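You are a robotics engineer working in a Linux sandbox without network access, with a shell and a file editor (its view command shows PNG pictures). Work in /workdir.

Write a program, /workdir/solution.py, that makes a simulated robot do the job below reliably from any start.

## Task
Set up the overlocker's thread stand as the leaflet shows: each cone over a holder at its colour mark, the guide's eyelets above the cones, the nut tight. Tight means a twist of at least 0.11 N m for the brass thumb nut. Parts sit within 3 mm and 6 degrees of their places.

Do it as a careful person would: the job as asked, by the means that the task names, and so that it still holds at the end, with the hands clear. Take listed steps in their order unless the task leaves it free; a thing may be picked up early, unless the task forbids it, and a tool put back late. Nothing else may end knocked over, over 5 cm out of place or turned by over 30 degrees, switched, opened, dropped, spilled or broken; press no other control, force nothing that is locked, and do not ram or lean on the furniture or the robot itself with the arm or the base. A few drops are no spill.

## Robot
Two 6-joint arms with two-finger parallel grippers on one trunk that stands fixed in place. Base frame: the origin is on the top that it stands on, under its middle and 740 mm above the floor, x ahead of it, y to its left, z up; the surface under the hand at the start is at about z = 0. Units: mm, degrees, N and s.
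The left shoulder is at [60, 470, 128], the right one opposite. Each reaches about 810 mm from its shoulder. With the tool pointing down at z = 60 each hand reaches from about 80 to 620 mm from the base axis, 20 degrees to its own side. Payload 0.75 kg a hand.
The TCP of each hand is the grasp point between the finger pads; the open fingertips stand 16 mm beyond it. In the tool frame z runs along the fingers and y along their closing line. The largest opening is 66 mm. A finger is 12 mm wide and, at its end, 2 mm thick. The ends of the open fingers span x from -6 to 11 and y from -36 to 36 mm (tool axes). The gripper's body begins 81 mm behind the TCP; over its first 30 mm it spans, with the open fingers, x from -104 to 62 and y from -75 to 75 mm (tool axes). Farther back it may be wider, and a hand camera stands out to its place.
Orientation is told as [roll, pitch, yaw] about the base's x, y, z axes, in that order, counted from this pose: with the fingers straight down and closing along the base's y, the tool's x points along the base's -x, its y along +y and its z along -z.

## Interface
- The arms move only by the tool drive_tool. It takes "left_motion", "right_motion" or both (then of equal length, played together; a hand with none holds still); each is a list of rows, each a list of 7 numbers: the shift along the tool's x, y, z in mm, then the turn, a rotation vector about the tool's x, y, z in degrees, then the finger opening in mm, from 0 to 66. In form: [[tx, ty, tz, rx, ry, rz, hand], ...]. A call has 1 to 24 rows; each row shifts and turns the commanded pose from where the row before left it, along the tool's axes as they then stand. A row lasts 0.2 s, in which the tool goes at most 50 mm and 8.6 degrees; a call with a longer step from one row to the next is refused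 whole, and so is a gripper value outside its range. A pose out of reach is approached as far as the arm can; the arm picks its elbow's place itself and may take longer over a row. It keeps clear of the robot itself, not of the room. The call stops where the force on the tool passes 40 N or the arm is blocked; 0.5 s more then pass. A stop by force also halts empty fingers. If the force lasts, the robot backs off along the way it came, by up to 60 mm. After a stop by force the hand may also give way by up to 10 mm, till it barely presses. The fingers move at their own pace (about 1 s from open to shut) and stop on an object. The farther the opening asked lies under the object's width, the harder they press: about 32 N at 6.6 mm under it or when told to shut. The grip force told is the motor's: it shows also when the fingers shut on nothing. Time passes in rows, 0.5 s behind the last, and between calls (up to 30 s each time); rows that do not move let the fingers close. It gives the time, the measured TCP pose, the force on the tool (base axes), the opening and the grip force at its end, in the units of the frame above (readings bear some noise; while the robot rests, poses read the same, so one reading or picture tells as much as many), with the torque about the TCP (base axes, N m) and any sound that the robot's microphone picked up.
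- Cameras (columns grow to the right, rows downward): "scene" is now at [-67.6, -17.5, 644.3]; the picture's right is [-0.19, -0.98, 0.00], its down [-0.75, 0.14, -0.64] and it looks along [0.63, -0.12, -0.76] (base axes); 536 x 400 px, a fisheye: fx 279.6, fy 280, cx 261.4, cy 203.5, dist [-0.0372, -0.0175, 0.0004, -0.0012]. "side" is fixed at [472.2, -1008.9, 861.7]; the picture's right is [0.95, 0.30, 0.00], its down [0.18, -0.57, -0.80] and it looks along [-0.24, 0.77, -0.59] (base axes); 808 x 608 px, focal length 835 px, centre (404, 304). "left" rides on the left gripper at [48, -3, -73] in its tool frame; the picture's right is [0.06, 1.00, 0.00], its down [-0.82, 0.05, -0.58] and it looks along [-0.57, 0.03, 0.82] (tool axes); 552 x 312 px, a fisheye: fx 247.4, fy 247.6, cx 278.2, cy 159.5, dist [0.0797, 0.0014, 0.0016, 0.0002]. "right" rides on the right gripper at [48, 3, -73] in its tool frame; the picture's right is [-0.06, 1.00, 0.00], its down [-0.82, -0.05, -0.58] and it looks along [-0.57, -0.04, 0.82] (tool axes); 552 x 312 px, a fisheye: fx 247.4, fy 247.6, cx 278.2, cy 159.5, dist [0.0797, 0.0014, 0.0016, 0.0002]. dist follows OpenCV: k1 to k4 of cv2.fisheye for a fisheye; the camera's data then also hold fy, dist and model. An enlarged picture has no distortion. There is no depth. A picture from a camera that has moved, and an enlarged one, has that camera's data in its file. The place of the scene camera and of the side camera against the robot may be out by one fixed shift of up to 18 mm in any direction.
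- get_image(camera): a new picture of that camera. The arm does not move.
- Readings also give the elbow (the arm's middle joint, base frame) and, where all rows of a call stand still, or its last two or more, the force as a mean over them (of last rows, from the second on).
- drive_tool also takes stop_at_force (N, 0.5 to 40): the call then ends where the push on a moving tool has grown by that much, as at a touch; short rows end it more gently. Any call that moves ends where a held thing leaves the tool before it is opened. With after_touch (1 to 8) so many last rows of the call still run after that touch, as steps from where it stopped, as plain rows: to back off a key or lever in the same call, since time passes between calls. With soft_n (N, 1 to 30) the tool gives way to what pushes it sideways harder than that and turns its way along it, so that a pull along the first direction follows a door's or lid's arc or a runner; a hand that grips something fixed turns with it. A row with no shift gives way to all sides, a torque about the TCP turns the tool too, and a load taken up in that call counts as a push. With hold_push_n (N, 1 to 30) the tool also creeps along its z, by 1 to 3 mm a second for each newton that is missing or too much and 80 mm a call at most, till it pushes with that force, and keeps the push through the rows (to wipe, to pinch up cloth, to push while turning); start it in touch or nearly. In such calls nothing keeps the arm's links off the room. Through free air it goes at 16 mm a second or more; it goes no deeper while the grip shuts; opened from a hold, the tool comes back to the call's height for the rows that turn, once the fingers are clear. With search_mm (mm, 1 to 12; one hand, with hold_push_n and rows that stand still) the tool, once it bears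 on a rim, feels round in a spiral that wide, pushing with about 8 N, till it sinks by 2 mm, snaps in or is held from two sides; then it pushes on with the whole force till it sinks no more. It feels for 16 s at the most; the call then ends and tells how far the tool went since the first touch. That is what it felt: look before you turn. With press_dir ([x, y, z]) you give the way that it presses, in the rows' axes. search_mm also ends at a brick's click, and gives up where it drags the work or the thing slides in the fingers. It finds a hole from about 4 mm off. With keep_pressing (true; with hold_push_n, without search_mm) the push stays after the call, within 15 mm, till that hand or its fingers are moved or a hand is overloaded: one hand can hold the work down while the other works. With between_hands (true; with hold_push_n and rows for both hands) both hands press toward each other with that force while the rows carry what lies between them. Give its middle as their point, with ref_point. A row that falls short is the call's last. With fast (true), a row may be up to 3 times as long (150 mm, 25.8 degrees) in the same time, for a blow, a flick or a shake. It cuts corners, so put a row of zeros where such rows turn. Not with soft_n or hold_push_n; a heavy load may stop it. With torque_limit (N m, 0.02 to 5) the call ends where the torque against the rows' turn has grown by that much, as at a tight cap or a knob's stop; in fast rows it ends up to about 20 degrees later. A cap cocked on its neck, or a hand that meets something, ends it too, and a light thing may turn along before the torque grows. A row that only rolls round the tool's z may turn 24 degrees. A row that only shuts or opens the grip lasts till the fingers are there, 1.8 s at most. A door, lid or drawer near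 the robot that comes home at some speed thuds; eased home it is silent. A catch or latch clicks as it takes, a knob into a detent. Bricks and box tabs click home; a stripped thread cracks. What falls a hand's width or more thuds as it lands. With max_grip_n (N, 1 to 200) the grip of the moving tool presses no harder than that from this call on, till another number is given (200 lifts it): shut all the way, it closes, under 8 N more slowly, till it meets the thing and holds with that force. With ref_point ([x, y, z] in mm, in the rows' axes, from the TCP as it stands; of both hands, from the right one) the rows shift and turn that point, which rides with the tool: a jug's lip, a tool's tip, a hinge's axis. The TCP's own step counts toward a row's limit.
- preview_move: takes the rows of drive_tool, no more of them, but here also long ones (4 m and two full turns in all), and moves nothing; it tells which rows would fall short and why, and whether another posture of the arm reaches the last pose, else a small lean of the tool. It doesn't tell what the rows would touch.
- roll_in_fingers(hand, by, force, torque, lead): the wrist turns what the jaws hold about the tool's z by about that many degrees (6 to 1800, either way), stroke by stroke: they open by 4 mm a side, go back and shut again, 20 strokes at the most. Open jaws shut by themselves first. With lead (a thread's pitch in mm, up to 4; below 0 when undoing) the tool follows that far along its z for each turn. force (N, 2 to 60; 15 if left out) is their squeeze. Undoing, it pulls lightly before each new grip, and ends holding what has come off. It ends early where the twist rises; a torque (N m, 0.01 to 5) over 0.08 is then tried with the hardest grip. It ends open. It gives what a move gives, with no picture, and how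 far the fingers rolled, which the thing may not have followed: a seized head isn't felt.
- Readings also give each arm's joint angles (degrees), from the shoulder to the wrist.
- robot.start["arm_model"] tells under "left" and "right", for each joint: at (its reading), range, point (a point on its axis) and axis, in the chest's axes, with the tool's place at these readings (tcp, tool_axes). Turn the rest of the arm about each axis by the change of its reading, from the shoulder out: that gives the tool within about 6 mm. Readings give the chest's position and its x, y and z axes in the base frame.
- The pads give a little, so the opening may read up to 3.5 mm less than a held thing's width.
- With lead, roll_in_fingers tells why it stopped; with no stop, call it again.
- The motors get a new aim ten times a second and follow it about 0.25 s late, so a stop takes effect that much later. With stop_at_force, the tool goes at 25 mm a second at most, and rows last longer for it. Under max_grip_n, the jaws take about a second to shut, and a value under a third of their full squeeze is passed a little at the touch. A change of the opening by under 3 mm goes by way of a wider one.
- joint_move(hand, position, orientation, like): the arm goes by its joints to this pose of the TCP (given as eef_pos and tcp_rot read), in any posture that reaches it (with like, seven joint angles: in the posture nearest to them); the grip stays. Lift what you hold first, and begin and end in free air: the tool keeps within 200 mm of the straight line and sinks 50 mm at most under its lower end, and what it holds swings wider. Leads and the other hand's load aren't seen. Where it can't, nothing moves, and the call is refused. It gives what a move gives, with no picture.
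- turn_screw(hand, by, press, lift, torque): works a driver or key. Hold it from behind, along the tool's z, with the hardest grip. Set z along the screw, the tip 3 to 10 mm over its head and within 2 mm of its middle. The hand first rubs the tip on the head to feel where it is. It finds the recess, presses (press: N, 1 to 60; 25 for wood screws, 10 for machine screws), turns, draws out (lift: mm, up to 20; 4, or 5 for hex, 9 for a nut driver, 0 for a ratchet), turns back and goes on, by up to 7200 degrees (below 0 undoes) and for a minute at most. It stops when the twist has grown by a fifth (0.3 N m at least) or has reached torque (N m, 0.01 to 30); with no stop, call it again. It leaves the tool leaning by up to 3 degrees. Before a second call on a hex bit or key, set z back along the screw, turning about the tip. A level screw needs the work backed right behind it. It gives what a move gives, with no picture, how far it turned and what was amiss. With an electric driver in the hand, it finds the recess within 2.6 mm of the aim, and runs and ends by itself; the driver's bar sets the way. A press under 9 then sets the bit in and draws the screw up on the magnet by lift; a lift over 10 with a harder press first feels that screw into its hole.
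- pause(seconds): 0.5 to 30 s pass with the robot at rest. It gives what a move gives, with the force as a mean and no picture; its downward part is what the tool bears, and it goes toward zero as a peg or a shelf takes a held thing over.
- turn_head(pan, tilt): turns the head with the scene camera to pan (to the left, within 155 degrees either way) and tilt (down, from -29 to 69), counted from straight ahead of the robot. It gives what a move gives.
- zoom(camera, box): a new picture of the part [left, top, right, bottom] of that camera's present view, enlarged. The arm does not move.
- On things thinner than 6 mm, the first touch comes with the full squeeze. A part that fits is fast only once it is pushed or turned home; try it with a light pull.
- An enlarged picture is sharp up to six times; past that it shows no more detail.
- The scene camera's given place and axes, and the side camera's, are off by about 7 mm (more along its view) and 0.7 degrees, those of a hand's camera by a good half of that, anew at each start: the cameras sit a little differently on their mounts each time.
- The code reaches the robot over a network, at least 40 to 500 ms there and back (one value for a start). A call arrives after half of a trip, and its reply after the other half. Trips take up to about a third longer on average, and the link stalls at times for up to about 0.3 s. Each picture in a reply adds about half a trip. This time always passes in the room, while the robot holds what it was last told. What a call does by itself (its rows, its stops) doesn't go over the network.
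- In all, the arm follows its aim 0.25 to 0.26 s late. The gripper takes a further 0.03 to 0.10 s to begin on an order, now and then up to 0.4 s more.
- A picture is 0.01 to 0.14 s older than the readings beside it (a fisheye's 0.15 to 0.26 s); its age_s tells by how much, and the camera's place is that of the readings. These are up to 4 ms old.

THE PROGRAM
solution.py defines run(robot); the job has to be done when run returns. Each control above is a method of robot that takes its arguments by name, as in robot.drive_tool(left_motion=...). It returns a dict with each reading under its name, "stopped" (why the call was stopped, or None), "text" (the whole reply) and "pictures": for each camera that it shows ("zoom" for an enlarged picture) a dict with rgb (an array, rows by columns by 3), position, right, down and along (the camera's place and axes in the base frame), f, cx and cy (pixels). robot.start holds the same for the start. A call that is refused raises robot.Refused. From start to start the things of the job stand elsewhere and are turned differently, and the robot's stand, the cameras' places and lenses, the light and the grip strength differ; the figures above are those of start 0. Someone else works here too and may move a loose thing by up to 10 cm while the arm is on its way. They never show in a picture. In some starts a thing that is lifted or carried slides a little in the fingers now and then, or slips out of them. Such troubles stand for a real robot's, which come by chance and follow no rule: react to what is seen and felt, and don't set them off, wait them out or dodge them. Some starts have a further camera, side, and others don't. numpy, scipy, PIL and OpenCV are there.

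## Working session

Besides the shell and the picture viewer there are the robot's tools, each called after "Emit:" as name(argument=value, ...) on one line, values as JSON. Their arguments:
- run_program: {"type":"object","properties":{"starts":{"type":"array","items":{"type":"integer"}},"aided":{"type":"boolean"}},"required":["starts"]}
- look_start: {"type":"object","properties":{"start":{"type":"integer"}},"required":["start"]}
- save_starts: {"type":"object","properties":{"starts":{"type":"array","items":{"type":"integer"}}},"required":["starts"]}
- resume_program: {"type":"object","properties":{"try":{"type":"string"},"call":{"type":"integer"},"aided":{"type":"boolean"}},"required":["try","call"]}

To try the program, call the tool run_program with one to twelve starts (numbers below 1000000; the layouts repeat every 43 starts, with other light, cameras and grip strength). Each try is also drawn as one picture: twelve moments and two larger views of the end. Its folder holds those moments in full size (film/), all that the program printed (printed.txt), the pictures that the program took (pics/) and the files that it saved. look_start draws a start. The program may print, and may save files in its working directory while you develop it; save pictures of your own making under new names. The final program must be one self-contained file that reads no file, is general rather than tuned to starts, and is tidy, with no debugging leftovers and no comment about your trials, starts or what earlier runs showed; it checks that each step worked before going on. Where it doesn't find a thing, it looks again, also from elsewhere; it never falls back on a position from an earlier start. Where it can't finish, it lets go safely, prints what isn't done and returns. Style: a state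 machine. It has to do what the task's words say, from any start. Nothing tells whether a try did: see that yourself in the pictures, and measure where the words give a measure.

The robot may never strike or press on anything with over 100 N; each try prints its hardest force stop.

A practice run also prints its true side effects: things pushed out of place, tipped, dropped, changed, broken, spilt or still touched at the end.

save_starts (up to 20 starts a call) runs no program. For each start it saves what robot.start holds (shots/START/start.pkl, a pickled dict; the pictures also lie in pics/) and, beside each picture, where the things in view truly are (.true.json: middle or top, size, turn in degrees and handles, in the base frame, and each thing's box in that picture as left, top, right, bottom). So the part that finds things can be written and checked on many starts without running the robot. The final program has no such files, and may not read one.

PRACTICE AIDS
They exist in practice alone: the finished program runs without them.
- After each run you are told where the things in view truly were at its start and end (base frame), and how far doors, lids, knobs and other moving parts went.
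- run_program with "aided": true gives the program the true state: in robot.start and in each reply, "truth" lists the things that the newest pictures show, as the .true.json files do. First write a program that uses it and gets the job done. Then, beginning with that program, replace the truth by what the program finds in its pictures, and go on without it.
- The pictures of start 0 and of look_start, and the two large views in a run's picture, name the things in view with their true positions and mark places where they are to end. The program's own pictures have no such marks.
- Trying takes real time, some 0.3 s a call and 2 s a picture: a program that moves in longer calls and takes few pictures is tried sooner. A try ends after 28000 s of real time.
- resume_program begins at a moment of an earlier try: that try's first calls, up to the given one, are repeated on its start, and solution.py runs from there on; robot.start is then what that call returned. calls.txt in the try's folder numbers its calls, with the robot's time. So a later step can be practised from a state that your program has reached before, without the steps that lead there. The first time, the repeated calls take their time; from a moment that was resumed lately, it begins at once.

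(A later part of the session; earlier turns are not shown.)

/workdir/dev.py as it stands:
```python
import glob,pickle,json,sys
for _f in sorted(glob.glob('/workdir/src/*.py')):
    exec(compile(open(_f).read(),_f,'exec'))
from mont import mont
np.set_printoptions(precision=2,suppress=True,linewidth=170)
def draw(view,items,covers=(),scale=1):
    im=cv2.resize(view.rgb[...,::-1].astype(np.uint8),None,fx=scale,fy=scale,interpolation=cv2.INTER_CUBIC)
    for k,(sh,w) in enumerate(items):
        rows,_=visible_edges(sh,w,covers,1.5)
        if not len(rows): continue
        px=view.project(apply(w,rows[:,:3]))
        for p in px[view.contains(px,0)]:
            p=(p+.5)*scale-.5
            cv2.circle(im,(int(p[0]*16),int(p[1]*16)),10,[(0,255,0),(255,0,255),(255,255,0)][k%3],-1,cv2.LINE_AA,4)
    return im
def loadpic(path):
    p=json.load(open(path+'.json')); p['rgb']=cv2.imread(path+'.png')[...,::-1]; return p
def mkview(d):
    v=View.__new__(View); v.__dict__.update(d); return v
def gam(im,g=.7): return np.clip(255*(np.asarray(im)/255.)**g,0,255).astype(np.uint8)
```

```bash
cd /workdir && cat src/h_plan.py; cat x/harness.py x/drop.py
```

```text
# ---------------------------------------------------------------------------------- planning

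PINCH = vec(3, 0, 10)       # the middle of the fingertips' pads in the tool's frame
NUT_PINCH = vec(1.5, 0, 10)
HOVER = 14.0                # how far over its mouth a part is held to be looked at
MARGIN = 24.0               # the room that a way should leave round the hand and its load


def lattice(xs, ys, zs, radius):
    return [(x, y, z, radius) for x in xs for y in ys for z in zs]


HAND_BODY = np.array(
    lattice((-14, 0, 14), np.linspace(-72, 72, 11), (-90,), 10)
    + lattice((-28, 28), np.linspace(-28, 28, 5), (-90,), 10)
    + lattice((53,), (0,), (-78,), 14) + lattice((-55, -72, -88), (-12, 12), (-100, -130), 17)
    + lattice((0,), (0,), (-120, -150, -180, -205), 38), float)
FINGER = np.array(
    lattice((-2, 7), (2,), (13,), 3) + lattice((-3, 7), (5,), (3,), 5)
    + lattice((-4, 6), (8,), (-10,), 8) + lattice((-6, 6), (13,), (-27,), 12)
    + lattice((-6, 6), (15,), (-47, -67), 14), float)
TIP_GRACE = 9.0     # the fingertips may come this much nearer to what lies under them


def hand_balls(opening):
    """Balls (x, y, z, radius) that fill the gripper, in the tool's frame."""
    finger = FINGER + (0, opening / 2, 0, 0)
    return np.r_[finger, finger * (1, -1, 1, 1), HAND_BODY]


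def robot_shape(arms):
    """The head's pole and the arms' feet."""
    shape = Shape()
    shape.lathe([(52, 0), (52, 90)], weight=0)
    ends = vec(0, 0, 60), vec(-100, 0, 640)
    shape.hull([end + 30 * level(a) for end in ends for a in range(0, 360, 45)])
    for arm in arms:
        shape.lathe([(104, 0), (104, 15)], arm.chain.shoulder[:2], weight=0)
        shape.lathe([(76, 0), (76, 160)], arm.chain.shoulder[:2], weight=0)
    return shape


class Room:
    """What stands in the way: the table, and shapes at their poses."""

    def __init__(self, things):
        normals, offsets = [UP[None]], [np.zeros(1)]
        for shape, at in things:
            for n, d in shape.solids:
                normals.append(n @ at[:3, :3].T)
                offsets.append(d + normals[-1] @ at[:3, 3])
        self.firsts = np.cumsum([0] + [len(d) for d in offsets[:-1]])
        self.normals = np.concatenate(normals).astype(np.float32)
        self.offsets = np.concatenate(offsets).astype(np.float32)[:, None]

    def distance(self, points, table=True):
        heights = self.normals @ points.astype(np.float32).T - self.offsets
        return np.maximum.reduceat(heights, self.firsts)[0 if table else 1:].min(0)

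    def clearance(self, arm, tool, balls):
        """The least distance to it of the forearm and of balls in the tool's frame."""
        points = np.r_[apply(tool, balls[:, :3]), arm.chain.forearm(tool)]
        points[:2 * len(FINGER), 2] += TIP_GRACE * (balls[:2 * len(FINGER), 2] > -20)
        gaps = self.distance(points) - np.r_[balls[:, 3], 36, 36, 36]
        return min(float(gaps.min()), arm.chain.self_clearance(tool))


def ease(arm, tools, room, balls):
    """How well an arm can take these tool poses: 1 with room to spare, under 0 not at all."""
    score = min(1.0, *(arm.slack(tool) / 20 for tool in tools))
    for tool in tools:
        if score <= 0:
            return -1.0
        score = min(score, room.clearance(arm, tool, balls) / 12)
    for tool in (tools[0], tools[-1]):
        q = arm.solve(tool) if score > 0 else None
        if q is None:
            return -1.0
        limits = arm.chain.limits
        score = min(score, (q - limits[:, 0]).min() / 8, (limits[:, 1] - q).min() / 8, (q[4] - 8) / 12)
    return score


def find_route(arm, goal, room, balls, least_height=0.0):
    """Corners of a low way to a pose that keeps the hand and its load clear of things."""
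    start, best = arm.tool, (-math.inf, None)
    lowest = max(least_height, min(start[2, 3], goal[2, 3]))
    # Near its two ends a way may be as tight as the ends themselves are.
    ends = [(end, max(0, MARGIN - room.clearance(arm, end, balls))) for end in (start, goal)]
    for height, pull in itertools.product(lowest + np.arange(0, 260, 20), (0, 50, 110, 180, 400)):
        cost = 0.02 * (height - lowest) + 0.015 * pull
        for first, last in [(pull, 0), (0, pull), (pull, pull)] if pull else [(0, 0)]:
            score = MARGIN - cost
            if score <= best[0]:
                continue
            corners = [arm.drawn_in(shifted(end, UP * max(0, height - end[2, 3])), inward)
                       for end, inward in ((start, first), (goal, last))] + [goal]
            for tool in arm.route([start] + corners, pace=0.6):
                grace = max(tight - 0.3 * norm((tool - end)[:3, 3]) for end, tight in ends)
                score = min(score, room.clearance(arm, tool, balls) + max(grace, 0) - cost)
                if score <= best[0] or arm.slack(tool) < min(2, arm.slack(start) - 1):
                    break
            else:
                best = (score, corners, cost)
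    if best[1] is None or best[0] + best[2] < 6:
        raise Trouble(f"the {arm.hand} arm has no free way to {goal[:3, 3].round()}")
    return best[1]


class Grip:
    """A way for an arm to hold a part: the tool heads so far off its x, and leans off its axis."""

    def __init__(self, arm, kind, turn, lean, shift=(0, 0, 0)):
        self.arm, self.kind, self.turn, self.lean = arm, kind, turn, lean
        self.pinch, self.pad = kind.pinch + shift, NUT_PINCH if kind is NUT else PINCH
        self.held = pose(self.pad) @ inv(pose(self.pinch, tool_rotation(turn, lean)))
        self.width = kind.width(turn) - kind.taper * shift[2]
        self.opening = min(OPEN, self.width + 22)
        self.standoff = max(55, (kind.height - self.pinch[2]) * math.cos(math.radians(lean)) + 30)

    def tool(self, where):
        """The tool's pose on the part that stands so."""
        return where @ inv(self.held)

    def rate(self, where, room):
        """How well the part can be taken from, or left at, a pose: 1 at best, under 0 not at all."""
        tool, arm = self.tool(where), self.arm
        tools = [backed(tool, self.standoff), tool, shifted(tool, UP * lift_for(self.kind, where))]
        askew = wrap(heading(tool[:3, 1]) - 90 - heading(tool[:3, 3] - arm.chain.shoulder))
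        lean = math.degrees(math.acos(np.clip(-tool[2, 2], -1, 1)))
        cost = lean_cost(self.kind, lean) + 0.0012 * abs(askew)
        cost += 0.004 * np.clip(50 - arm.slack(tool), 0, 50)
        return ease(arm, tools, room, hand_balls(self.opening)) * (1 - cost) * trust_in(self)


def lean_cost(kind, lean):
    return 0.005 * abs(lean) + 0.015 * min(abs(lean), 21) * (kind is NUT)


def trust_in(grip):
    """Less than 1 for a grip that has failed more than once."""
    return 0.7 ** max(0, grip.arm.failures[grip.kind, grip.lean] - 1)


def lift_for(kind, where):
    """How far a part must rise to be clear of its seat, the rack or the table."""
    in_seat = where[2, 2] > 0.7 and kind.seat - 4 < where[2, 3] < kind.mouth + 4
    return kind.mouth + HOVER - where[2, 3] if in_seat else 32.0


class Transfer:
    """A planned move of a part: the grip, and the pose at which the part is to end."""

    def __init__(self, score=0.0, grip=None, goal=None):
        self.score, self.grip, self.goal = score, grip, goal


def best_heading(arm, kind, where, lean, room, least):
    """For a round part: the score of the best heading of the tool, and that heading."""
    bearing = heading(where[:3, 3] - arm.chain.shoulder)
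    best = (least, bearing)
    for askew in (0, 15, -15, 30, -30, 50, -50, 70, -70, 90, -90, 115, -115):
        if best[0] < 1 - lean_cost(kind, lean) - 0.0012 * abs(askew):
            grip = Grip(arm, kind, bearing + askew - yaw_of(where), lean)
            best = max(best, (grip.rate(where, room), bearing + askew))
    return best


def plan_transfer(arms, kind, start, goal, room):
    """The best way for one arm to take a part from start to goal."""
    best = Transfer()
    leans = (0, 4, 8, 12, 16, 21) if kind is NUT else (0, 10, 20, 30, 40, 50)
    for lean, sign, arm in itertools.product(leans, (1, -1), arms):
        if best.score >= 1 - lean_cost(kind, lean):
            break
        radii = [apart(end, pose(arm.chain.shoulder)) for end in (start, goal)]
        backward = lean and (kind.period or min(radii) < 230)
        if max(radii) > 620 + 3.5 * lean or sign < 0 and not backward:
            continue
        lean *= sign
        if kind.period:
            for grip in (Grip(arm, kind, turn, lean) for turn in kind.turns()):
                score = grip.rate(goal, room)
                if score > best.score and (score := min(score, grip.rate(start, room))) > best.score:
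                    best = Transfer(score, grip, goal)
        else:
            score, last = best_heading(arm, kind, goal, lean, room, best.score)
            if score > best.score:
                other, first = best_heading(arm, kind, start, lean, room, best.score)
                if other > best.score:
                    grip = Grip(arm, kind, first - yaw_of(start), lean)
                    best = Transfer(min(score, other), grip, upright(*goal[:3, 3], last - grip.turn))
    return best


def free_spots(kind, start, goal, room):
    """Poses on the table with room round a part, those that lie best between two poses first."""
    yaws = (0, 45, -45, 90, -90) if kind is GUIDE else (yaw_of(goal),)
    outline = kind.outline[kind.outline[:, 2] < 15] * (1, 1, 0)
    spots = []
    for x, y, yaw in itertools.product(range(70, 520, 25), range(-400, 401, 25), yaws):
        spot = upright(x, y, 0, yaw)
        gap = room.distance(apply(spot, outline) + 14 * UP, table=False).min()
        if gap > 22:
            detour = apart(spot, goal) + 0.5 * apart(spot, start)
            spots.append((detour - 4 * min(gap, 60) + 0.5 * x, spot))
    return [spot for _, spot in sorted(spots, key=lambda pair: pair[0])]


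def plan_relay(arms, kind, start, goal, room, later_room):
    """The first of two transfers by way of a free spot; its score is the poorer of the two."""
    best, tried = Transfer(), []
    for spot in free_spots(kind, start, goal, room):
        if apart(spot, start) < 30 or any(np.abs(untwist(inv(t) @ spot)).max() < 40 for t in tried):
            continue
        tried.append(spot)
        second = plan_transfer(arms, kind, spot, goal, later_room)
        if second.score > best.score:
            first = plan_transfer(arms, kind, start, spot, room)
            first.score = min(first.score, second.score)
            best = max(best, first, key=lambda transfer: transfer.score)
        if best.score > 0.85 - 0.01 * len(tried):
            break
    return best


def any_grips(arms, kind, where, room):
    """All grips from above on a part in any pose, with their scores, the best first."""
    floor, itself = apply(where, kind.points)[:, 2].min(), Room([(kind.shape, where)])
    grips = []
    for turn, lean in itertools.product(kind.turns(), range(-180, 180, 9)):
        _, closing, reaching = (where[:3, :3] @ tool_rotation(turn, lean))[2]
        for shift in kind.shifts if reaching < -0.58 and abs(closing) < 0.45 else ():
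            too_low = max(0, floor + 9.5 - apply(where, kind.pinch + shift)[2])
            for grip in (Grip(arm, kind, turn, lean, shift + too_low * where[2, :3]) for arm in arms):
                body = apply(grip.tool(where), HAND_BODY[:, :3])
                if np.all(itself.distance(body, table=False) > HAND_BODY[:, 3] + 4):
                    grips.append((grip.rate(where, room), grip))
    return sorted(grips, key=lambda pair: -pair[0])


def plan_rescue(kind, grips, start, goal, room):
    """The best way, with one of some scored grips, to a free spot: standing, or else lying handily."""
    best, spots = Transfer(), free_spots(kind, goal, start, room)[:150:6]
    for tilt in (0, kind.lying, -kind.lying) if kind.lying else (0,):
        rests = [(score, grip, kind.resting(rot(tool_rotation(grip.turn)[:, 1] * tilt)))
                 for score, grip in grips]
        rests = [(score, grip, rest) for score, grip, rest in rests if grip.tool(rest)[2, 2] < -0.4]
        for (score, grip, rest), spot, askew in itertools.product(rests[:24], spots, (0, 50, -50)):
            if score <= best.score + 0.02:
                break
            yaw = heading(spot[:3, 3] - grip.arm.chain.shoulder) + askew
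            end = upright(*spot[:3, 3], yaw + 90 - heading(grip.tool(rest)[:3, 1])) @ rest
            if room.distance(apply(end, kind.outline), table=False).min() > 18:
                score = min(score, grip.rate(end, room) * (1 - apart(end, start) / 1500))
                if tilt and score > best.score:     # it has to be stood up from there
                    raising = Grip(grip.arm, kind, grip.turn, math.copysign(54, tilt))
                    score = min(score, raising.rate(shifted(end, 4 * UP), room))
                best = max(best, Transfer(score, grip, end), key=lambda transfer: transfer.score)
        if best.score > 0.12:
            break
    return best


class Stroke:
    """A way to turn the nut: the leaning hand swings round the stud, so far to either side."""

    def __init__(self, arm, lean, swing, pinch):
        self.arm, self.kind, self.lean, self.swing, self.pinch = arm, NUT, lean, swing, pinch

    def tool(self, angle, press=0.0):
        turn = tool_rotation(heading(self.pinch - self.arm.chain.shoulder) + angle, self.lean)
        return pose(self.pinch - press * UP, turn) @ pose(-NUT_PINCH)

    def arc(self, end, step=7.5, press=0.0):
        """Poses from the hand's present heading to an angle."""
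        start = wrap(heading(-self.arm.tool[:3, 0]) - heading(self.pinch - self.arm.chain.shoulder))
        angles = np.linspace(start, end, math.ceil(abs(end - start) / step) + 1)
        return [self.tool(angle, press) for angle in angles[1:]]

    def rate(self, room):
        tools = [self.tool(self.swing), backed(self.tool(0), 50), self.tool(-self.swing)]
        spare = min(1.0, *(0.5 + self.arm.slack(tool) / 80 for tool in tools))
        worth = (self.swing + 40 - 0.3 * self.lean) * spare * trust_in(self)
        return max(0, ease(self.arm, tools, room, hand_balls(40))) * worth


def plan_stroke(arms, pinch, room):
    strokes = [Stroke(arm, lean, swing, pinch)
               for arm in arms for lean in (0, 8, 15, 22, 29, 36) for swing in (56, 45, 30, 20)]
    best = max(strokes, key=lambda stroke: stroke.rate(room))
    if best.rate(room) <= 0:
        raise Trouble("the nut is out of reach")
    return best




# ---- development harness: logs, checkpoints
import pickle,sys,types,time,os,traceback
np.set_printoptions(precision=2,suppress=True,linewidth=190)
_m=types.ModuleType('sol'); sys.modules['sol']=_m
for _n,_c in list(globals().items()):
    if isinstance(_c,type) and _c.__module__==__name__: _c.__module__='sol'; setattr(_m,_n,_c)
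_FIX={n:v for n,v in globals().items() if isinstance(v,(Kind,Shape))}; _FIX.update({'c'+k:v for k,v in CONES.items()})
_FIX.update({f'{n}_lying{i}':f for n,v in _FIX.items() if isinstance(v,PartKind) for i,f in enumerate(v.fallen)})
_FIX.update({'s'+n:v.shape for n,v in _FIX.items() if isinstance(v,Kind)})
_FIX.update({'mate'+k.name:v for k,v in MATES.items()})
_LOG=open('log.txt','w'); _VIEWS=[]; CTX={}
import builtins
def log(*a): builtins.print(*a,file=_LOG,flush=True)
class Counter:
    def __init__(s,r,n=0): s._r,s.n,s.start,s.Refused,s.t=r,n,r.start,r.Refused,0
    def __getattr__(s,k):
        def call(**kw):
            s.n+=1; r=getattr(s._r,k)(**kw); s.t=r.get('time',s.t); s.last=r
            tx=r.get('text','')
            o=[l[:200] for l in tx.split('\n') if 'ound' in l or 'hear' in l or 'reach' in l]
            if r.get('stopped') or o: log('   !!',s.n,k,r.get('stopped'),o)
            return r
        return call
def _save(job,state):
    ids={id(v):n for n,v in _FIX.items()}
    class P(pickle.Pickler):
        def persistent_id(s,o): return 'robot' if o is job.robot else ids.get(id(o))
    h=job.head; keep=dict(h.__dict__); h.maps={}; h.soft=None; h.view=None; h.news=1.0; h.memory={k:v.astype(np.float16) for k,v in h.memory.items()}
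    for a in job.arms: a.lens.rgb=a.lens.tones=None; a.reply={k:v for k,v in a.reply.items() if k not in('pictures','truth')}
    os.makedirs('ck',exist_ok=True); P(open(f'ck/{job.robot.n}.pkl','wb')).dump((job,state)); h.__dict__.update(keep)
def _load(path,robot):
    class U(pickle.Unpickler):
        def persistent_load(s,n): return robot if n=='robot' else _FIX[n]
    return U(open(path,'rb')).load()
def _wrap(cls,name,after,before=None):
    f=getattr(cls,name)
    def g(s,*a,**k):
        b=before(s,*a,**k) if before else None; r=f(s,*a,**k); after(s,r,b,*a,**k); return r
    g.__name__=name; setattr(cls,name,g)
def _found(s,r,b,shape,guess,*a,**k):
    nm=[n for n,v in _FIX.items() if v is shape][0]
    log(f'   find#{s.arm.robot.n} {nm} {r.support:.2f} n{r.count}',untwist(inv(guess)@r.pose))
    if CTX.get('views'): _VIEWS.append(dict(n=s.arm.robot.n,name=nm,view={**s.view.__dict__,'rgb':s.view.rgb.astype(np.uint8),'tones':None},cam=s.camera,pose=r.pose,guess=guess,mount=s.arm.mount,opening=s.opening,state=CTX['state'],support=r.support))
_wrap(Sight,'find',_found)
_wrap(Sight,'fix_stand',lambda s,r,b,*a:log('   stand',r,untwist(inv(b)@s.camera)),lambda s,*a:s.camera)
_wrap(Sight,'fix_fingers',lambda s,r,b:log('   fingers',r,untwist(inv(s.arm.told_mount)@s.arm.mount)))
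def _creep(s,r,b,point,target,gap,tolerance): log(f'   creep {r} calls {s.robot.n-b[0]}',b[1],'->',apply(s.tool,point)-target)
_wrap(Arm,'creep',_creep,lambda s,point,target,**k:(s.robot.n,apply(s.tool,point)-target))
def _pos(s):
    j=CTX['job']; return (untwist(inv(pose([*j.goal[:2,3],0],j.goal[:3,:3]))@s.tool@j.held) if j.held is not None else s.tool[:3,3].round(1))
_wrap(Arm,'lower',lambda s,r,b,d:log(f'   lower {d:.1f}',_pos(s),'F',s.force,'g',s.opening))
_wrap(Arm,'stir',lambda s,r,b,p,rad,ph:log(f'   stir {rad}',_pos(s),'F',s.force))
_wrap(Arm,'move',lambda s,r,b,*c,**k:log(f'   move#{s.robot.n} {s.hand[0]} {len(c)}',c[-1][:3,3].round(),'err',(s.tool-c[-1])[:3,3].round(1),f'slack {s.slack(s.tool):.0f} g {s.opening}'))
_wrap(Eye,'misses',lambda s,r,b,k,w,c:r and log('   head misses',k.name,w[:2,3]))
def _nm(k): return [n for n,v in _FIX.items() if v is k][0]
_wrap(Eye,'find',lambda s,r,b,k,n,*a:n and log(f'   {s.name} finds#{s.robot.n}',_nm(k),[(round(sp,2),*w[:3,3].round().tolist(),round(yaw_of(w))) for sp,w in r]))
_wrap(Scene,'seek_fallen',lambda s,r,b,e,k:log(f'   {e.name} fallen#{e.robot.n}',_nm(k),f'{r.support:.2f}',*(() if r.pose is None else (r.pose[:3,3].round(),'axis',r.pose[:3,2]))))
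def _examined(s,r,b,kind,guess,*a,**k):
    if CTX['state']=='check': log(f'   HEAD#{s.robot.n} {kind.name} {r.support:.2f} n{r.count}',untwist(inv((CTX['job'].seat or types.SimpleNamespace(pose=guess)).pose)@r.pose))
    if CTX.get('views'): _VIEWS.append(dict(n=s.robot.n,name='s'+_nm(kind),eye=s.name,cam=s.camera,pose=r.pose,guess=guess,state=CTX['state'],support=r.support))
_wrap(Eye,'examine',_examined)
_wrap(Arm,'wind',lambda s,r,b,t,q:log(f'   wind#{s.robot.n} {r}',(s.tool-t[-1])[:3,3].round(1),s.opening))
Arm.force=property(lambda s:vec(*s.reply[s.hand+'_ft_force']))
def print(*a):
    import builtins; j=CTX.get('job'); t=' '.join(map(str,a))[:260]; builtins.print(f'#{j.robot.n if j else 0}',t); log('PRINT',t)
def drive_job(job,state,stop=None):
    CTX['job']=job; t0=time.time()
    while state:
        n=state.__name__; CTX['state']=n
        if n in('fetch','tighten','straighten','recover','align','finish','search','choose','centre','check'): _save(job,n)
        g=job.grip
        log(f'#{job.robot.n} t{job.robot.t:.0f} r{time.time()-t0:.0f} {n}',*((_nm(g.kind),g.arm.hand,'lean',g.lean,'turn',round(g.turn),'from',job.part.pose[:3,3].round(),'to',job.goal[:3,3].round(),'' if job.seat else f'RELAY axis {job.part.pose[:3,2]} -> {job.goal[:3,2]} pinch {g.pinch}') if n=='fetch' else ()))
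        if n==stop or CTX.get('stop') or time.time()-t0>CTX.get('limit',2500) or sum(job.troubles.values())>CTX.get('most',9): break
        try: state=job.step(state)
        except Exception: print(traceback.format_exc()[-250:]); log(traceback.format_exc()); break
    print('end',f't{job.robot.t:.0f} calls {job.robot.n} seated',sum(p.seat is not None for p in job.scene.parts),'troubles',dict(job.troubles))
    if _VIEWS: pickle.dump(_VIEWS,open('views.pkl','wb'))
def begin(robot):
    r=Counter(robot)
    if robot.start.get('time',0)>0:
        path=open('/workdir/resume.txt').read().strip(); job,n=_load(path,r); job.troubles.clear(); r.n=int(os.path.basename(path)[:-4]); CTX['job']=job
        if n=='choose' and job.head.view is None: pass
        return job,getattr(job,n)
    job=Job(r); return job,job.prepare
def run(robot):
    CTX['views']=True
    drive_job(*begin(robot))


# ---- development: let go of some parts on purpose, at random places, to exercise the recovery
_carry=Job.carry
def carry(s):
    if 'rng' not in s.__dict__:
        s.rng=np.random.default_rng(int(abs(s.scene.stand[0,3]*1000+s.scene.stand[1,3]*77))%100000)
        s.drops={id(p) and i for i,p in enumerate(s.scene.parts) if s.rng.random()<SHARE[p.kind.name.split()[-1]]}
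    i=s.scene.parts.index(s.part)
    if i in s.drops and s.seat:
        s.drops.remove(i); arm=s.grip.arm; share=s.rng.uniform(0,1)
        b=s.carrying_at(s.part.kind.mouth+HOVER); a=arm.tool
        corners=[a]+find_route(arm,b,s.scene.room(s.part),np.r_[hand_balls(arm.opening),np.c_[apply(s.held,s.part.kind.outline),np.ones(len(s.part.kind.outline))]])
        tools=arm.route(corners); n=max(2,int(share*len(tools)))
        aims=arm.aims_for(arm.joints_for(tools[:n+2]))
        if len(aims)>4: arm.drive(aims[:-4])
        log('DROP',s.part.kind.name,f'share {share:.2f}',(arm.tool@s.held)[:3,3].round())
        with contextlib.suppress(Stopped): arm.drive(aims[-4:],min(OPEN,arm.opening+12))
        arm.grip(OPEN); arm.grip(0); s.confirm_hold()
    return _carry(s)
Job.carry=carry
SHARE={'holder':.25,'cone':.3,'mast':.5,'guide':.5,'nut':.5}
def run(robot):
    CTX.update(views=True,most=14,limit=3000)
    drive_job(*begin(robot))
```

```bash
cd /workdir && sed -n 1,290p src/j_job.py
```

```text
# ----------------------------------------------------------------------------------- the job

MOST_TROUBLES = 30
MOST_MOVES = 8          # of one part
TIGHT = 0.15            # N m; the twist to which the nut is turned
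RUN_DOWN = 1750.0       # degrees after which the nut is still clear of the guide
LONGEST_RUN = 5000.0
# From where the left hand's camera looks for lost parts: x, y and heading. The right mirrors it.
VANTAGES = ((260, 330, -40), (430, 260, -90), (150, 150, 0), (200, 450, 0))
# From where a hand's camera looks at the plate: off the arm's bearing, lean and height.
CALIBRATIONS = ((0, 0, 190), (-45, 12, 175), (45, 0, 200), (0, 25, 175), (20, 10, 220), (-20, 5, 230),
                (0, 15, 240))


class Job:
    """The state machine. Each state is a method that returns the next state."""

    def __init__(self, robot):
        self.robot, self.head, self.scene = robot, Head(robot), None
        self.arms = [Arm(robot, hand) for hand in ("left", "right")]
        self.part = self.seat = self.grip = self.goal = None    # the transfer under way
        self.held = None            # the part's pose in the tool's frame while it is carried
        self.attempts = 0           # to get the held part into its seat
        self.turned = 0.0           # how far the nut has been turned
        self.tight, self.square = False, True
        self.troubles = collections.Counter()   # by the name of the state

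    def run(self):
        state = self.prepare
        while state:
            state = self.step(state)

    def step(self, state):
        try:
            return state()
        except (Trouble, self.robot.Refused, ValueError) as trouble:
            print(f"{state.__name__}: {trouble}")
            self.troubles[state.__name__] += 1
        if sum(self.troubles.values()) <= MOST_TROUBLES:
            return self.recover
        return self.report if state == self.finish else self.finish

    # Moves that several states use.

    def travel(self, arm, goal, opening=None):
        """Takes a hand to a pose: low if it carries a part, else over all that could stand there."""
        balls = hand_balls(max(arm.opening, opening or 0))
        loaded = self.held is not None and arm is self.grip.arm
        if loaded:
            load = apply(self.held, self.part.kind.outline)
            balls = np.r_[balls, np.c_[load, np.ones(len(load))]]
        height = 155.0 if apart(goal, arm.tool) > 110 and not loaded else 0.0
        room = self.scene.room(self.part if loaded else None)
        arm.move(*find_route(arm, goal, room, balls, height), opening=opening)

    def park(self, arm):
        if not arm.parked():
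            self.travel(arm, arm.parking())

    def approach(self, arm, goal, opening=OPEN):
        """Takes an empty hand to a pose, once the other is out of the way."""
        self.park(self.arms[arm is self.arms[0]])
        arm.sync()
        self.travel(arm, goal, opening)

    def overlook(self, view=HEAD_VIEWS[0]):
        """Clears the head's view and takes a picture."""
        for arm in self.arms:
            self.park(arm)
        self.head.look(*view)

    def close_in(self):
        """Takes the hand before the part, and measures it from there; gives how far off it was."""
        part, grip = self.part, self.grip
        self.approach(grip.arm, backed(grip.tool(part.pose), grip.standoff))
        for slack in (9, 28):
            seen = self.measure(grip.arm, part, part.pose, slack)
            if seen is not None:
                moved = norm(grip.tool(seen)[:3, 3] - grip.tool(part.pose)[:3, 3])
                part.place(seen)
                return moved
        part.doubt()
        raise Trouble(f"the {part.kind.name} is not where it was")

    def seize(self):
        """Grips the part that the hand stands before."""
        part, grip, arm = self.part, self.grip, self.grip.arm
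        tool = grip.tool(part.pose)
        arm.move(backed(tool, grip.standoff - 25), arm.raised(tool, 8), opening=grip.opening, pace=0.5)
        arm.creep(grip.pad, apply(tool, grip.pad), gap=2, tolerance=1.0)
        arm.lower(apply(arm.tool, grip.pad)[2] - apply(tool, grip.pad)[2])
        arm.grip(0)
        if abs(arm.opening - grip.width) > 5.5:
            raise Trouble(f"the fingers miss the {part.kind.name}")
        self.held = inv(arm.tool) @ part.pose
        self.held[1, 3] -= apply(self.held, grip.pinch)[1]

    def confirm_hold(self):
        if not self.grip.arm.holds():
            raise Trouble(f"the {self.part.kind.name} is not in the fingers")

    def foot_height(self):
        return (self.grip.arm.tool @ self.held)[2, 3]

    def carrying_at(self, height):
        """The tool's pose with the held part over its goal, its foot at this height."""
        return shifted(self.goal, UP * (height - self.goal[2, 3])) @ inv(self.held)

    def enter(self, mouth):
        """Lowers the held part into a mouth at this height; if it bears on the rim, tries beside."""
        arm, foot, tool = self.grip.arm, self.held[:3, 3], self.carrying_at(mouth)
        hops = [y * Y_AXIS for y in (1.4, -1.4, 2.8, -2.8)]
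        if mouth == self.part.kind.mouth:
            hops = [1.7 * level(a) for a in range(0, 360, 60)]
            arm.move(shifted(tool, HOVER * UP), pace=0.3)
        for hop in [np.zeros(3)] + hops:
            aim = shifted(tool, self.goal[:3, :3] @ hop)
            arm.move(arm.raised(aim, 7), pace=0.15)
            arm.creep(foot, apply(aim, foot), gap=2.5, tolerance=0.5)
            arm.lower(self.foot_height() - mouth + 8)
            for turn, radius in enumerate((2.5, 4)):
                if self.foot_height() > mouth - 3.5:
                    arm.stir(foot, radius, 180 * turn)
            if self.foot_height() < mouth - 3.5:
                return True
            arm.lower(-4)
        return False

    def sink(self):
        """Takes the held part down from its mouth into its seat; True if it gets there."""
        arm, kind, foot = self.grip.arm, self.part.kind, self.held[:3, 3]
        tool = self.carrying_at(kind.seat)
        if kind in CONES.values():      # it has play on its holder
            arm.move(arm.raised(tool, 6), pace=0.2)
            arm.creep(foot, apply(tool, foot), gap=2, tolerance=0.6)
            arm.lower(self.foot_height() - kind.seat + 1)
        elif kind is NUT:
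            arm.lower(self.foot_height() - kind.seat + 2)
        else:
            drift = ((arm.tool @ self.held) - self.goal)[:3, 3] * (1, 1, 0)
            arm.move(shifted(tool, drift / 2 + 2 * UP), pace=0.2, free=False)
            arm.lower(min(self.foot_height() - kind.seat + 8, 16))
        return self.foot_height() < kind.seat + 3.5

    # Looks that several states use.

    def measure(self, arm, part, guess, slack, turn=3):
        """The pose of a part at rest, which may be off the guess by slack and turn, or None."""
        kind, step, shift = part.kind, max(1, slack / 14), max(8, slack)
        sight = Sight(arm, grown(apply(guess, kind.outline), slack + 4))
        if part.astray():
            near = around(guess, pose(apply(guess, kind.height / 2 * UP)), sliding(slack, step, 9, 3))
            sigma = (shift, shift, shift, 8, 8, 8)
        else:
            near = guess @ twists(sliding(slack, step, turn * bool(kind.period), turn / 3))
            sigma = (shift, shift, 2, 0.5, 0.5, turn)
        seen = sight.find(kind.shape, guess, sigma, near, self.scene.things(part))
        return seen.pose if seen.support > 0.62 and seen.count > 30 else None

    def measure_hold(self):
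        """The part's pose in the tool's frame, or None. It may have slid or swung in the fingers."""
        arm, kind = self.grip.arm, self.part.kind
        slides = grid((14, 2), (0, 1), (20, 2), (0, 1), (24, 4)) + (0, 0, 14, 0, 0)
        for offsets, slack in ((grid((4, 1), (1, 1), (5, 1), (0, 1), (6, 1.5)), 3), (slides, 15)):
            guess = arm.tool @ self.held
            sight = Sight(arm, grown(apply(guess, kind.outline), 2 * slack))
            near = around(guess, sight.tool @ pose(PINCH), offsets)
            seen = sight.find(kind.shape, guess, [slack] * 6, near, self.scene.things(self.part))
            if seen.support > 0.66:
                return inv(sight.tool) @ seen.pose
        return None

    def fix_stand(self, arm):
        """Calibrates an arm on the plate and on what stands on it."""
        stand, loaded = self.scene.stand, self.held is not None
        shape, others = self.scene.landmark(self.part if loaded else None)
        others += [(self.part.kind.shape, arm.tool @ self.held)] if loaded else []
        outline = apply(stand, shape.edges(apply(inv(stand), arm.tool[:3, 3]))[:, :3])
        return Sight(arm, outline).fix_stand(shape, stand, others)

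    def fix_stud(self, arm, kind, where):
        """Corrects an arm by where its camera sees the stud, past the guide or the nut at a pose."""
        stud = self.scene.stand @ pose(NUT.mouth * UP)
        sight = Sight(arm, apply(stud, np.r_[grown(0 * UP, 25), grown(-45 * UP, 45)]))
        others = [(cone.shape, self.scene.part_of(cone).pose) for cone in CONES.values()]
        near = stud @ twists(grid((4, 1), (4, 1), (3, 1.5), (0, 1), (0, 1), (4.5, 1.5)))
        seen = sight.find(MATES[kind], stud, (2, 2, 2, 0.8, 0.8, 3), near,
                          others + [(kind.shape, where)])
        if seen.support > 0.6 and seen.count > 40:
            arm.foot = arm.foot + (stud - seen.pose)[:3, 3]

    def eyes(self):
        """Cameras at one place after another: the head's turned about, then the hands'."""
        for view in HEAD_VIEWS:
            self.overlook(view)
            yield self.head
        for arm, (x, y, yaw) in itertools.product(self.arms, VANTAGES):
            side = np.sign(arm.chain.shoulder[1])
            tool = pose((x, side * y, 270), tool_rotation(side * yaw))
            if ease(arm, [tool], self.scene.room(), hand_balls(OPEN)) > 0.7:
                self.approach(arm, tool)
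                yield HandEye(arm, self.head)

    def plan(self, seat, early=False):
        """Sets up a transfer for a seat, or to a spot on the way there; False if there is none.

        Early, it sets up only a transfer of a part that the steps before it would put out of reach."""
        def rooms(part):
            now = self.scene.room(part)
            return now, self.scene.room_at(seat.step) if early else now

        parts = sorted((part for part in self.scene.loose(seat.kind) if not part.astray()),
                       key=lambda part: apart(part.pose, seat.pose))
        plans = [(plan_transfer(self.arms, seat.kind, part.pose, seat.pose, rooms(part)[1]), part)
                 for part in parts]
        best, part = max(plans, key=lambda plan: plan[0].score, default=(Transfer(), None))
        if best.score < 0.5 and parts and parts[0].moves < MOST_MOVES:
            relay = plan_relay(self.arms, seat.kind, parts[0].pose, seat.pose, *rooms(parts[0]))
            if relay.score > 1.35 * best.score:
                return self.adopt(relay, parts[0])
        if early and part:
            part.cleared = best.score > 0
            return False
        return self.adopt(best, part, seat) or any(self.rescue(part) for part in parts)

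    def rescue(self, part):
        """Sets up a transfer to a free spot for a part in a bad place; False if there is none."""
        seat = next(seat for seat in self.scene.open_seats() if seat.kind is part.kind)
        room = self.scene.room(part)
        grips = any_grips(self.arms, part.kind, part.pose, room) if part.moves < MOST_MOVES else []
        return self.adopt(plan_rescue(part.kind, grips, part.pose, seat.pose, room), part)

    def adopt(self, transfer, part, seat=None):
        self.part, self.seat, self.grip, self.goal = part, seat, transfer.grip, transfer.goal
        return transfer.score > 0

    # The states.

    def prepare(self):
        """Parks the arms, and finds the stand and its colour marks."""
        for arm in self.arms:
            arm.sync()
            arm.move(arm.parking(), opening=OPEN)
        for pan, tilt in HEAD_VIEWS:
            self.head.look(pan, tilt)
            if (stand := self.head.find_plate()) is not None:
                self.scene = Scene(self.arms, stand, self.head.marks(stand))
                return self.survey
        raise Trouble("the plate is not to be seen")

    def survey(self):
        self.overlook()
        return self.take_stock

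    def take_stock(self):
        """Makes sure that each loose part is where it was, and looks for those that are not."""
        self.scene.verify(self.head)
        self.scene.seek(self.head)
        if not any(part.pose is None or part.dropped for part in self.scene.parts):
            self.head.remember()
        return self.calibrate if any(len(arm.sightings) < 2 for arm in self.arms) else self.choose

    def calibrate(self):
        """Each hand's camera looks at its fingertips and at the plate from several postures."""
        middle = apply(self.scene.stand, PLATE_MIDDLE)
        for arm, (i, (askew, lean, height)) in itertools.product(self.arms, enumerate(CALIBRATIONS)):
            yaw = heading(middle - arm.chain.shoulder) + askew
            place = middle - (90 + 3 * lean) * level(yaw) + height * UP
            tool = arm.drawn_in(pose(place, tool_rotation(yaw, lean)), 0, slack=45)
            enough = len(arm.sightings) >= 4 and arm.finger_fits
            if enough or ease(arm, [tool], self.scene.room(), hand_balls(OPEN)) < 1:
                continue
            self.approach(arm, tool, 30 if i % 2 else OPEN)
            if len(arm.finger_fits) < 2:
                tips = itertools.product((-15, 15), vec(1, -1) * (arm.opening / 2 + 16), (22, -10))
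                Sight(arm, apply(arm.tool, list(tips))).fix_fingers()
            self.fix_stand(arm)
        if any(len(arm.sightings) < 2 for arm in self.arms):
            raise Trouble("a hand's camera does not find the plate")
        return self.choose

    def choose(self):
        """Picks what to do next: the first open seat's part, or what is left once all are seated."""
        seats, self.grip = self.scene.open_seats(), None
        if not self.square:
            return self.straighten
        if not seats:
            return self.finish if self.tight or self.turned >= LONGEST_RUN else self.tighten
        step = seats[0].step
        if any(part.searches < 1 + (part.kind in STEPS[step]) for part in self.scene.lost()):
```

```bash
cd /workdir && sed -n 290,540p src/j_job.py; cat rp.py
```

```text
        if any(part.searches < 1 + (part.kind in STEPS[step]) for part in self.scene.lost()):
            return self.search
        if any(self.rescue(part) for part in self.scene.parts if part.astray()):
            return self.fetch
        for seat in seats[-2:]:
            if 0 < step < seat.step and not self.scene.part_of(seat.kind).cleared:
                if self.plan(seat, early=True):
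                    return self.fetch
        for seat in seats:
            if seat.step == step and self.plan(seat):
                return self.fetch
        doubtful = [part for kind in STEPS[step] for part in self.scene.loose(kind)]
        if not doubtful:
            return self.finish
        for part in doubtful:
            part.doubt()
        raise Trouble(f"no {doubtful[0].kind.name} is within reach")

    def search(self):
        """Looks for the lost parts from other places, standing or fallen."""
        for eye in self.eyes():
            self.scene.seek(eye, thorough=True)
            if not self.scene.lost():
                break
        for part in self.scene.lost():
            part.searches += 1
        return self.choose

    def fetch(self):
        """Looks at the part from close by, grips it and lifts it."""
        if self.close_in() > 8:
            return self.choose
        arm, lift = self.grip.arm, lift_for(self.part.kind, self.part.pose)
        self.seize()
        arm.move(shifted(arm.tool, UP * lift), pace=0.4, free=False)
        self.confirm_hold()
        self.attempts = 0
        return self.carry

    def carry(self):
        """Takes the part over its goal."""
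        hover = self.carrying_at(HOVER + (self.part.kind.mouth if self.seat else self.goal[2, 3]))
        if self.seat and self.part.kind is GUIDE:       # it would hide the stud
            hover = shifted(hover, -22 * self.goal[:3, 0])
        self.travel(self.grip.arm, hover)
        self.confirm_hold()
        return self.align

    def align(self):
        """Measures how the part sits in the fingers, and where the stand is."""
        arm, kind, held = self.grip.arm, self.part.kind, self.measure_hold()
        self.confirm_hold()
        if held is None and self.seat:
            raise Trouble(f"the {kind.name} does not sit well in the fingers")
        if held is not None:
            change, self.held = untwist(inv(self.held) @ held), held
            if max(norm(change[:3]), norm(change[3:5])) > 7 and self.attempts < 4:
                self.attempts += 1
                return self.carry
        self.fix_stand(arm)
        if self.seat and kind in MATES:
            self.fix_stud(arm, kind, arm.tool @ self.held)
        return self.insert if self.seat else self.set_down

    def insert(self):
        """Puts the part into its seat; where that fails, it rises for another look."""
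        kind = self.part.kind
        mouths = [kind.mouth] + [UPPER.seat + UPPER_TENON] * (kind is GUIDE)
        if all(self.enter(mouth) for mouth in mouths) and self.sink():
            self.confirm_hold()
            return self.release
        self.grip.arm.move(self.carrying_at(kind.mouth + HOVER), pace=0.3, free=False)
        self.attempts += 1
        if self.attempts >= 4:
            raise Trouble(f"the {kind.name} does not go into its seat")
        return self.carry

    def set_down(self):
        """Sets the part on the table."""
        arm, height = self.grip.arm, self.goal[2, 3]
        arm.move(arm.raised(self.carrying_at(height), 5), pace=0.15)
        arm.lower(self.foot_height() - height + 4)
        self.confirm_hold()
        return self.release

    def release(self):
        self.part.put(self.goal)
        self.held = None
        self.grip.arm.withdraw(self.grip.standoff)
        return self.check if self.seat else self.survey

    def check(self):
        """Looks whether the part is in its seat, from the hand and then from the head."""
        part, seat, height = self.part, self.seat, self.goal[2, 3]
        on_masts = part.kind in MATES       # these may be left leaning
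        near = self.measure(self.grip.arm, part, self.goal, 14 if on_masts else 6, 6)
        part.pose = self.goal if near is None else near
        self.overlook()
        seen = self.head.examine(part.kind, upright(*part.pose[:2, 3], height, yaw_of(self.goal)),
                                 self.scene.things(part), sigma=(8, 8, 0.3, 0.2, 0.2, 4))
        if seen.support < 0.75 and near is None:
            part.lose(dropped=True)
            raise Trouble(f"the {part.kind.name} is not where it was put")
        if abs(part.pose[2, 3] - height) > 3.5:
            raise Trouble(f"the {part.kind.name} is not all the way down")
        best = near if seen.support < 0.75 else seen.pose
        part.pose = upright(*best[:2, 3], height, yaw_of(best))
        off = apart(part.pose, seat.pose)
        if off > (16 if on_masts else 5):
            raise Trouble(f"the {part.kind.name} is {off:.0f} mm off its seat")
        if part.kind in CONES.values() and off > 2 and self.attempts < 6:
            return self.centre
        part.seat, part.dropped, self.square = seat, False, not on_masts or off < 3.5
        return self.take_stock

    def centre(self):
        """Shifts a cone in its play on the holder, by as much as it was seen off its seat."""
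        part, seat = self.part, self.seat.pose
        off = (part.pose - seat)[:2, 3]
        self.attempts += 2
        self.close_in()
        self.goal = upright(*(part.pose[:2, 3] - off), seat[2, 3], yaw_of(part.pose))
        self.seize()
        self.sink()
        return self.release

    def tighten(self):
        """Turns the nut down stroke by stroke, till it has twice resisted with the full twist.

        The strokes carry the guide round in its play, so it is set straight shortly before the
        nut clamps it, and again at the end."""
        nut = self.scene.part_of(NUT)
        pinch = nut.seat.pose[:3, 3] + (NUT_TOP - THREAD_LENGTH) * UP
        self.grip = stroke = plan_stroke(self.arms, pinch, self.scene.room_at(STEPS.index([LOWER])))
        arm, stops = stroke.arm, 0
        self.approach(arm, backed(stroke.tool(0), 50))
        self.fix_stud(arm, NUT, nut.pose)
        arm.move(stroke.tool(0), opening=38, pace=0.3)
        pause_at, self.square = RUN_DOWN if self.turned < RUN_DOWN else LONGEST_RUN, False
        while stops < 2 and self.turned < pause_at:
            arm.follow(arm.joints_for(stroke.arc(stroke.swing)))
            arm.grip(0)
            if abs(arm.opening - NUT.widths[0]) > 4:
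                raise Trouble("the fingers miss the nut")
            resists = arm.wind(stroke.arc(-stroke.swing, 4 if stops else 7.5, press=1.5), TIGHT)
            arm.grip(33)
            arm.sync()
            stops = stops + 1 if resists else 0
            self.turned += 0 if resists else 2 * stroke.swing
        arm.follow(arm.joints_for(stroke.arc(0)))
        arm.withdraw()
        self.tight = stops == 2
        nut.pose = shifted(nut.seat.pose, -THREAD_LENGTH * UP)
        return self.straighten

    def straighten(self):
        """Grips the guide's bar as it should stand: that turns it in its play and rights the masts."""
        guide = self.scene.part_of(GUIDE)
        seat, room = guide.seat.pose, self.scene.room_at(guide.seat.step)
        grips = [Grip(arm, GUIDE, turn, lean, (1, y, 0)) for arm in self.arms for y in (78, -78)
                 for turn in (90, -90) for lean in (0, 10, 20, 30, 40, -10, -20, -30)]
        self.grip = grip = max(grips, key=lambda grip: grip.rate(seat, room))
        arm = grip.arm
        self.approach(arm, backed(grip.tool(seat), grip.standoff))
        self.fix_stand(arm)
        arm.move(grip.tool(seat), pace=0.3)
        arm.grip(30)
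        arm.grip(0)
        arm.withdraw(grip.standoff)
        seen = self.measure(arm, guide, seat, 4)
        most = min(4.0, 1.5 + self.troubles["straighten"])
        if seen is None or apart(seen, seat) > 3 or abs(yaw_of(inv(seat) @ seen)) > most:
            raise Trouble("the guide does not stand straight")
        guide.pose, self.square = seen, True
        return self.check_nut if self.tight else self.choose

    def check_nut(self):
        """Looks whether the tight nut bears on the guide."""
        down = self.scene.part_of(GUIDE).pose @ pose(GUIDE_TOP * UP)
        sight = Sight(self.grip.arm, apply(down, grown(8 * UP, 22)))
        seen = sight.find(NUT.shape, down, (0.3, 0.3, 4, 0.3, 0.3, 1),
                          down @ twists(grid((1, 1), (1, 1), (6, 0.5))))
        if seen.support > 0.6 and (seen.pose - down)[2, 3] > 2:
            self.tight = False
            raise Trouble("the nut sticks above the guide")
        return self.choose

    def recover(self):
        """After a trouble: sets a held part aside or frees the hands, and takes stock anew."""
        grip, next_state = self.grip, self.survey if self.scene else self.prepare
        if grip:
            grip.arm.failures[grip.kind, grip.lean] += 1
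        for arm in self.arms:
            arm.sync()
        if self.held is not None:
            grip.arm.grip(0)
            if grip.arm.holds():
                return self.set_aside
            if self.seat and apart(grip.arm.tool @ self.held, self.goal) < 15:
                next_state = self.check     # it may have fallen into its seat
            self.part.lose(dropped=True)
            self.held = None
        for arm in self.arms:
            if not arm.parked():
                arm.withdraw()
        return next_state

    def set_aside(self):
        """Finds a free spot for the held part."""
        arm, kind = self.grip.arm, self.part.kind
        now, room = arm.tool @ self.held, self.scene.room(self.part)
        if self.seat and apart(now, self.goal) < 20 and now[2, 3] < kind.mouth + HOVER / 2:
            arm.move(shifted(arm.tool, UP * lift_for(kind, now)), pace=0.3, free=False)
        self.grip.held = self.held
        transfer = plan_rescue(kind, [(1.0, self.grip)], now, now, room)
        if transfer.score <= 0:
            raise Trouble(f"there is no spot for the {kind.name}")
        self.adopt(transfer, self.part)
        return self.carry

    def finish(self):
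        """Lets go of all and clears the hands."""
        if self.held is not None:
            self.grip.arm.put_down(self.foot_height())
            self.held = None
        for arm in self.arms if self.scene else ():
            if arm.aim_opening < OPEN:
                arm.withdraw()
            self.park(arm)
        return self.report

    def report(self):
        undone = ["the stand is not found"]
        if self.scene:
            undone = [f"no {seat.kind.name} in its seat" for seat in self.scene.open_seats()]
        undone += ["the nut is not tight"] * (not self.tight)
        undone += ["the guide is askew"] * (not self.square)
        print("Not done: " + "; ".join(undone) if undone else "The thread stand is set up.")


def run(robot):
    Job(robot).run()
# offline replay helpers
from dev import *
import types,os,re
_m=types.ModuleType('sol'); sys.modules['sol']=_m
for _n,_c in list(globals().items()):
    if isinstance(_c,type): setattr(_m,_n,_c)
_FIX={n:v for n,v in globals().items() if isinstance(v,(Kind,Shape))}; _FIX.update({'c'+k:v for k,v in CONES.items()})
_FIX.update({f'{n}_lying{i}':f for n,v in _FIX.items() if isinstance(v,PartKind) for i,f in enumerate(v.fallen)})
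_FIX.update({'s'+n:v.shape for n,v in _FIX.items() if isinstance(v,Kind)})
_FIX.update({'mate'+k.name:v for k,v in MATES.items()})
def load(run,n,robot=None):
    class U(pickle.Unpickler):
        def persistent_load(s,k): return robot if k=='robot' else _FIX[k]
    return U(open(f'/workdir/runs/{run}/ck/{n}.pkl','rb')).load()
def cks(run): return sorted(int(f[:-4]) for f in os.listdir(f'/workdir/runs/{run}/ck'))
def pictures(run,what='zoom'):
    calls=[int(l.split()[0]) for l in open(f'/workdir/runs/{run}/calls.txt') if l.split()[-1]==('zoom' if what=='zoom' else 'get_image')]
    files=sorted(glob.glob(f'/workdir/runs/{run}/pics/*_{what}.png'),key=lambda f:int(os.path.basename(f).split('_')[0]))
    files=[f for f in files if not os.path.basename(f).startswith('000')]
    return dict(zip(calls[::-1],[f[:-4] for f in files][::-1]))
def sight(arm,path):
    s=Sight.__new__(Sight); s.arm=arm; s.view=View(loadpic(path)); s.q=arm.q; s.opening=arm.opening; return s
```

```bash
cd /workdir && ls runs | tail -15; for s in 5 23 7 8 9 10 11 12 14 17 27 29; do echo == $s; grep -E "PRINT|fallen|RELAY" runs/034_start$s/log.txt | cut -c1-200; done
```

```text
031_start3
032_start20
033_start20
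034_start10
034_start11
034_start12
034_start14
034_start17
034_start23
034_start27
034_start29
034_start5
034_start7
034_start8
034_start9
== 5
PRINT carry: stopped in row 10 (right hand): the held thing left the tool; the commanded pose is now the measured one
   scene fallen#317 cblack 0.00
   scene fallen#324 cblack 0.00
   scene fallen#345 cblack 0.88 [ 223. -393.   26.] axis [ 0.04 -0.97  0.24]
#345 t561 r672 fetch cblack right lean -54 turn 150 from [ 223. -393.   26.] to [ 220. -350.    0.] RELAY axis [ 0.04 -0.97  0.24] -> [0. 0. 1.] pinch [ 0.  0. 57.]
PRINT fetch: the black cone is not where it was
   scene fallen#364 cblack 0.00
   scene fallen#371 cblack 0.00
   scene fallen#381 cblack 0.99 [ 220. -390.   32.] axis [ 0.22 -0.97 -0.09]
#381 t635 r747 fetch cblack right lean -63 turn 165 from [ 220. -390.   32.] to [ 220. -400.    0.] RELAY axis [ 0.22 -0.97 -0.09] -> [0. 0. 1.] pinch [ 0.  0. 84.]
PRINT The thread stand is set up.
PRINT end t1496 calls 809 seated 12 troubles {'carry': 1, 'fetch': 1}
== 23
#213 t342 r393 fetch NUT left lean 16 turn -17 from [526.  47.   0.] to [170.  25.   0.] RELAY axis [0. 0. 1.] -> [0. 0. 1.] pinch [0.  0.  9.5]
PRINT carry: stopped in row 10 (right hand): the held thing left the tool; the commanded pose is now the measured one
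   scene fallen#312 cteal 0.00
   scene fallen#317 cteal 0.00
   scene fallen#336 cteal 0.86 [ 181. -126.   22.] axis [0.95 0.1  0.28]
#336 t521 r646 fetch cteal right lean 45 turn 345 from [ 181. -126.   22.] to [ 170. -125.    0.] RELAY axis [0.95 0.1  0.28] -> [0. 0. 1.] pinch [ 0.  0. 57.]
#340 t558 r660 fetch cteal right lean 54 turn 0 from [ 183. -131.   26.] to [ 170. -125.    0.] RELAY axis [0.99 0.07 0.16] -> [0. 0. 1.] pinch [ 0.  0. 30.]
PRINT fetch: the red cone is not where it was
#515 t834 r925 fetch LOWER left lean 0 turn 270 from [447. 287.   4.] to [195. -50.   0.] RELAY axis [0. 0. 1.] -> [0. 0. 1.] pinch [ 0.  0. 75.]
PRINT The thread stand is set up.
PRINT end t1494 calls 852 seated 12 troubles {'carry': 1, 'fetch': 1}
== 7
PRINT fetch: the holder is not where it was
PRINT The thread stand is set up.
PRINT end t1134 calls 729 seated 12 troubles {'fetch': 1}
== 8
PRINT The thread stand is set up.
PRINT end t1290 calls 738 seated 12 troubles {}
== 9
#387 t537 r608 fetch LOWER left lean 0 turn 270 from [384. 224.   4.] to [120. -50.   0.] RELAY axis [0. 0. 1.] -> [0. 0. 1.] pinch [ 0.  0. 75.]
PRINT The thread stand is set up.
PRINT end t1097 calls 713 seated 12 troubles {}
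== 10
PRINT The thread stand is set up.
PRINT end t1200 calls 678 seated 12 troubles {}
== 11
PRINT fetch: the holder is not where it was
PRINT The thread stand is set up.
PRINT end t1326 calls 745 seated 12 troubles {'fetch': 1}
== 12
#201 t304 r368 fetch NUT left lean 12 turn -18 from [518.  60.   0.] to [ 170. -100.    0.] RELAY axis [0. 0. 1.] -> [0. 0. 1.] pinch [0.  0.  9.5]
PRINT fetch: stopped in row 6 (right hand): the held thing left the tool; the commanded pose is now the measured one
#398 t605 r668 fetch LOWER left lean 0 turn 270 from [447. 181.   4.] to [195. -25.   0.] RELAY axis [0. 0. 1.] -> [0. 0. 1.] pinch [ 0.  0. 75.]
PRINT carry: stopped in row 1 (right hand): the held thing left the tool; the commanded pose is now the measured one
   scene fallen#517 GUIDE 0.00
PRINT The thread stand is set up.
PRINT end t1254 calls 746 seated 12 troubles {'fetch': 1, 'carry': 1}
== 14
PRINT The thread stand is set up.
PRINT end t1303 calls 791 seated 12 troubles {}
== 17
#209 t308 r363 fetch NUT left lean 0 turn -21 from [502. 158.   0.] to [170.   0.   0.] RELAY axis [0. 0. 1.] -> [0. 0. 1.] pinch [0.  0.  9.5]
PRINT fetch: the teal cone is not where it was
#413 t614 r672 fetch LOWER left lean 10 turn 270 from [448. 277.   4.] to [195. -75.   0.] RELAY axis [0. 0. 1.] -> [0. 0. 1.] pinch [ 0.  0. 75.]
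PRINT The thread stand is set up.
PRINT end t1222 calls 736 seated 12 troubles {'fetch': 1}
== 27
PRINT The thread stand is set up.
PRINT end t1194 calls 721 seated 12 troubles {}
== 29
PRINT fetch: the holder is not where it was
#216 t303 r374 fetch NUT left lean 0 turn -89 from [419. 147.   0.] to [170.  25.   0.] RELAY axis [0. 0. 1.] -> [0. 0. 1.] pinch [0.  0.  9.5]
#403 t572 r652 fetch LOWER left lean 10 turn 270 from [433. 280.   4.] to [170. -75.   0.] RELAY axis [0. 0. 1.] -> [0. 0. 1.] pinch [ 0.  0. 75.]
PRINT carry: stopped in row 13 (right hand): the held thing left the tool; the commanded pose is now the measured one
PRINT The thread stand is set up.
PRINT end t1290 calls 815 seated 12 troubles {'fetch': 1, 'carry': 1}
```

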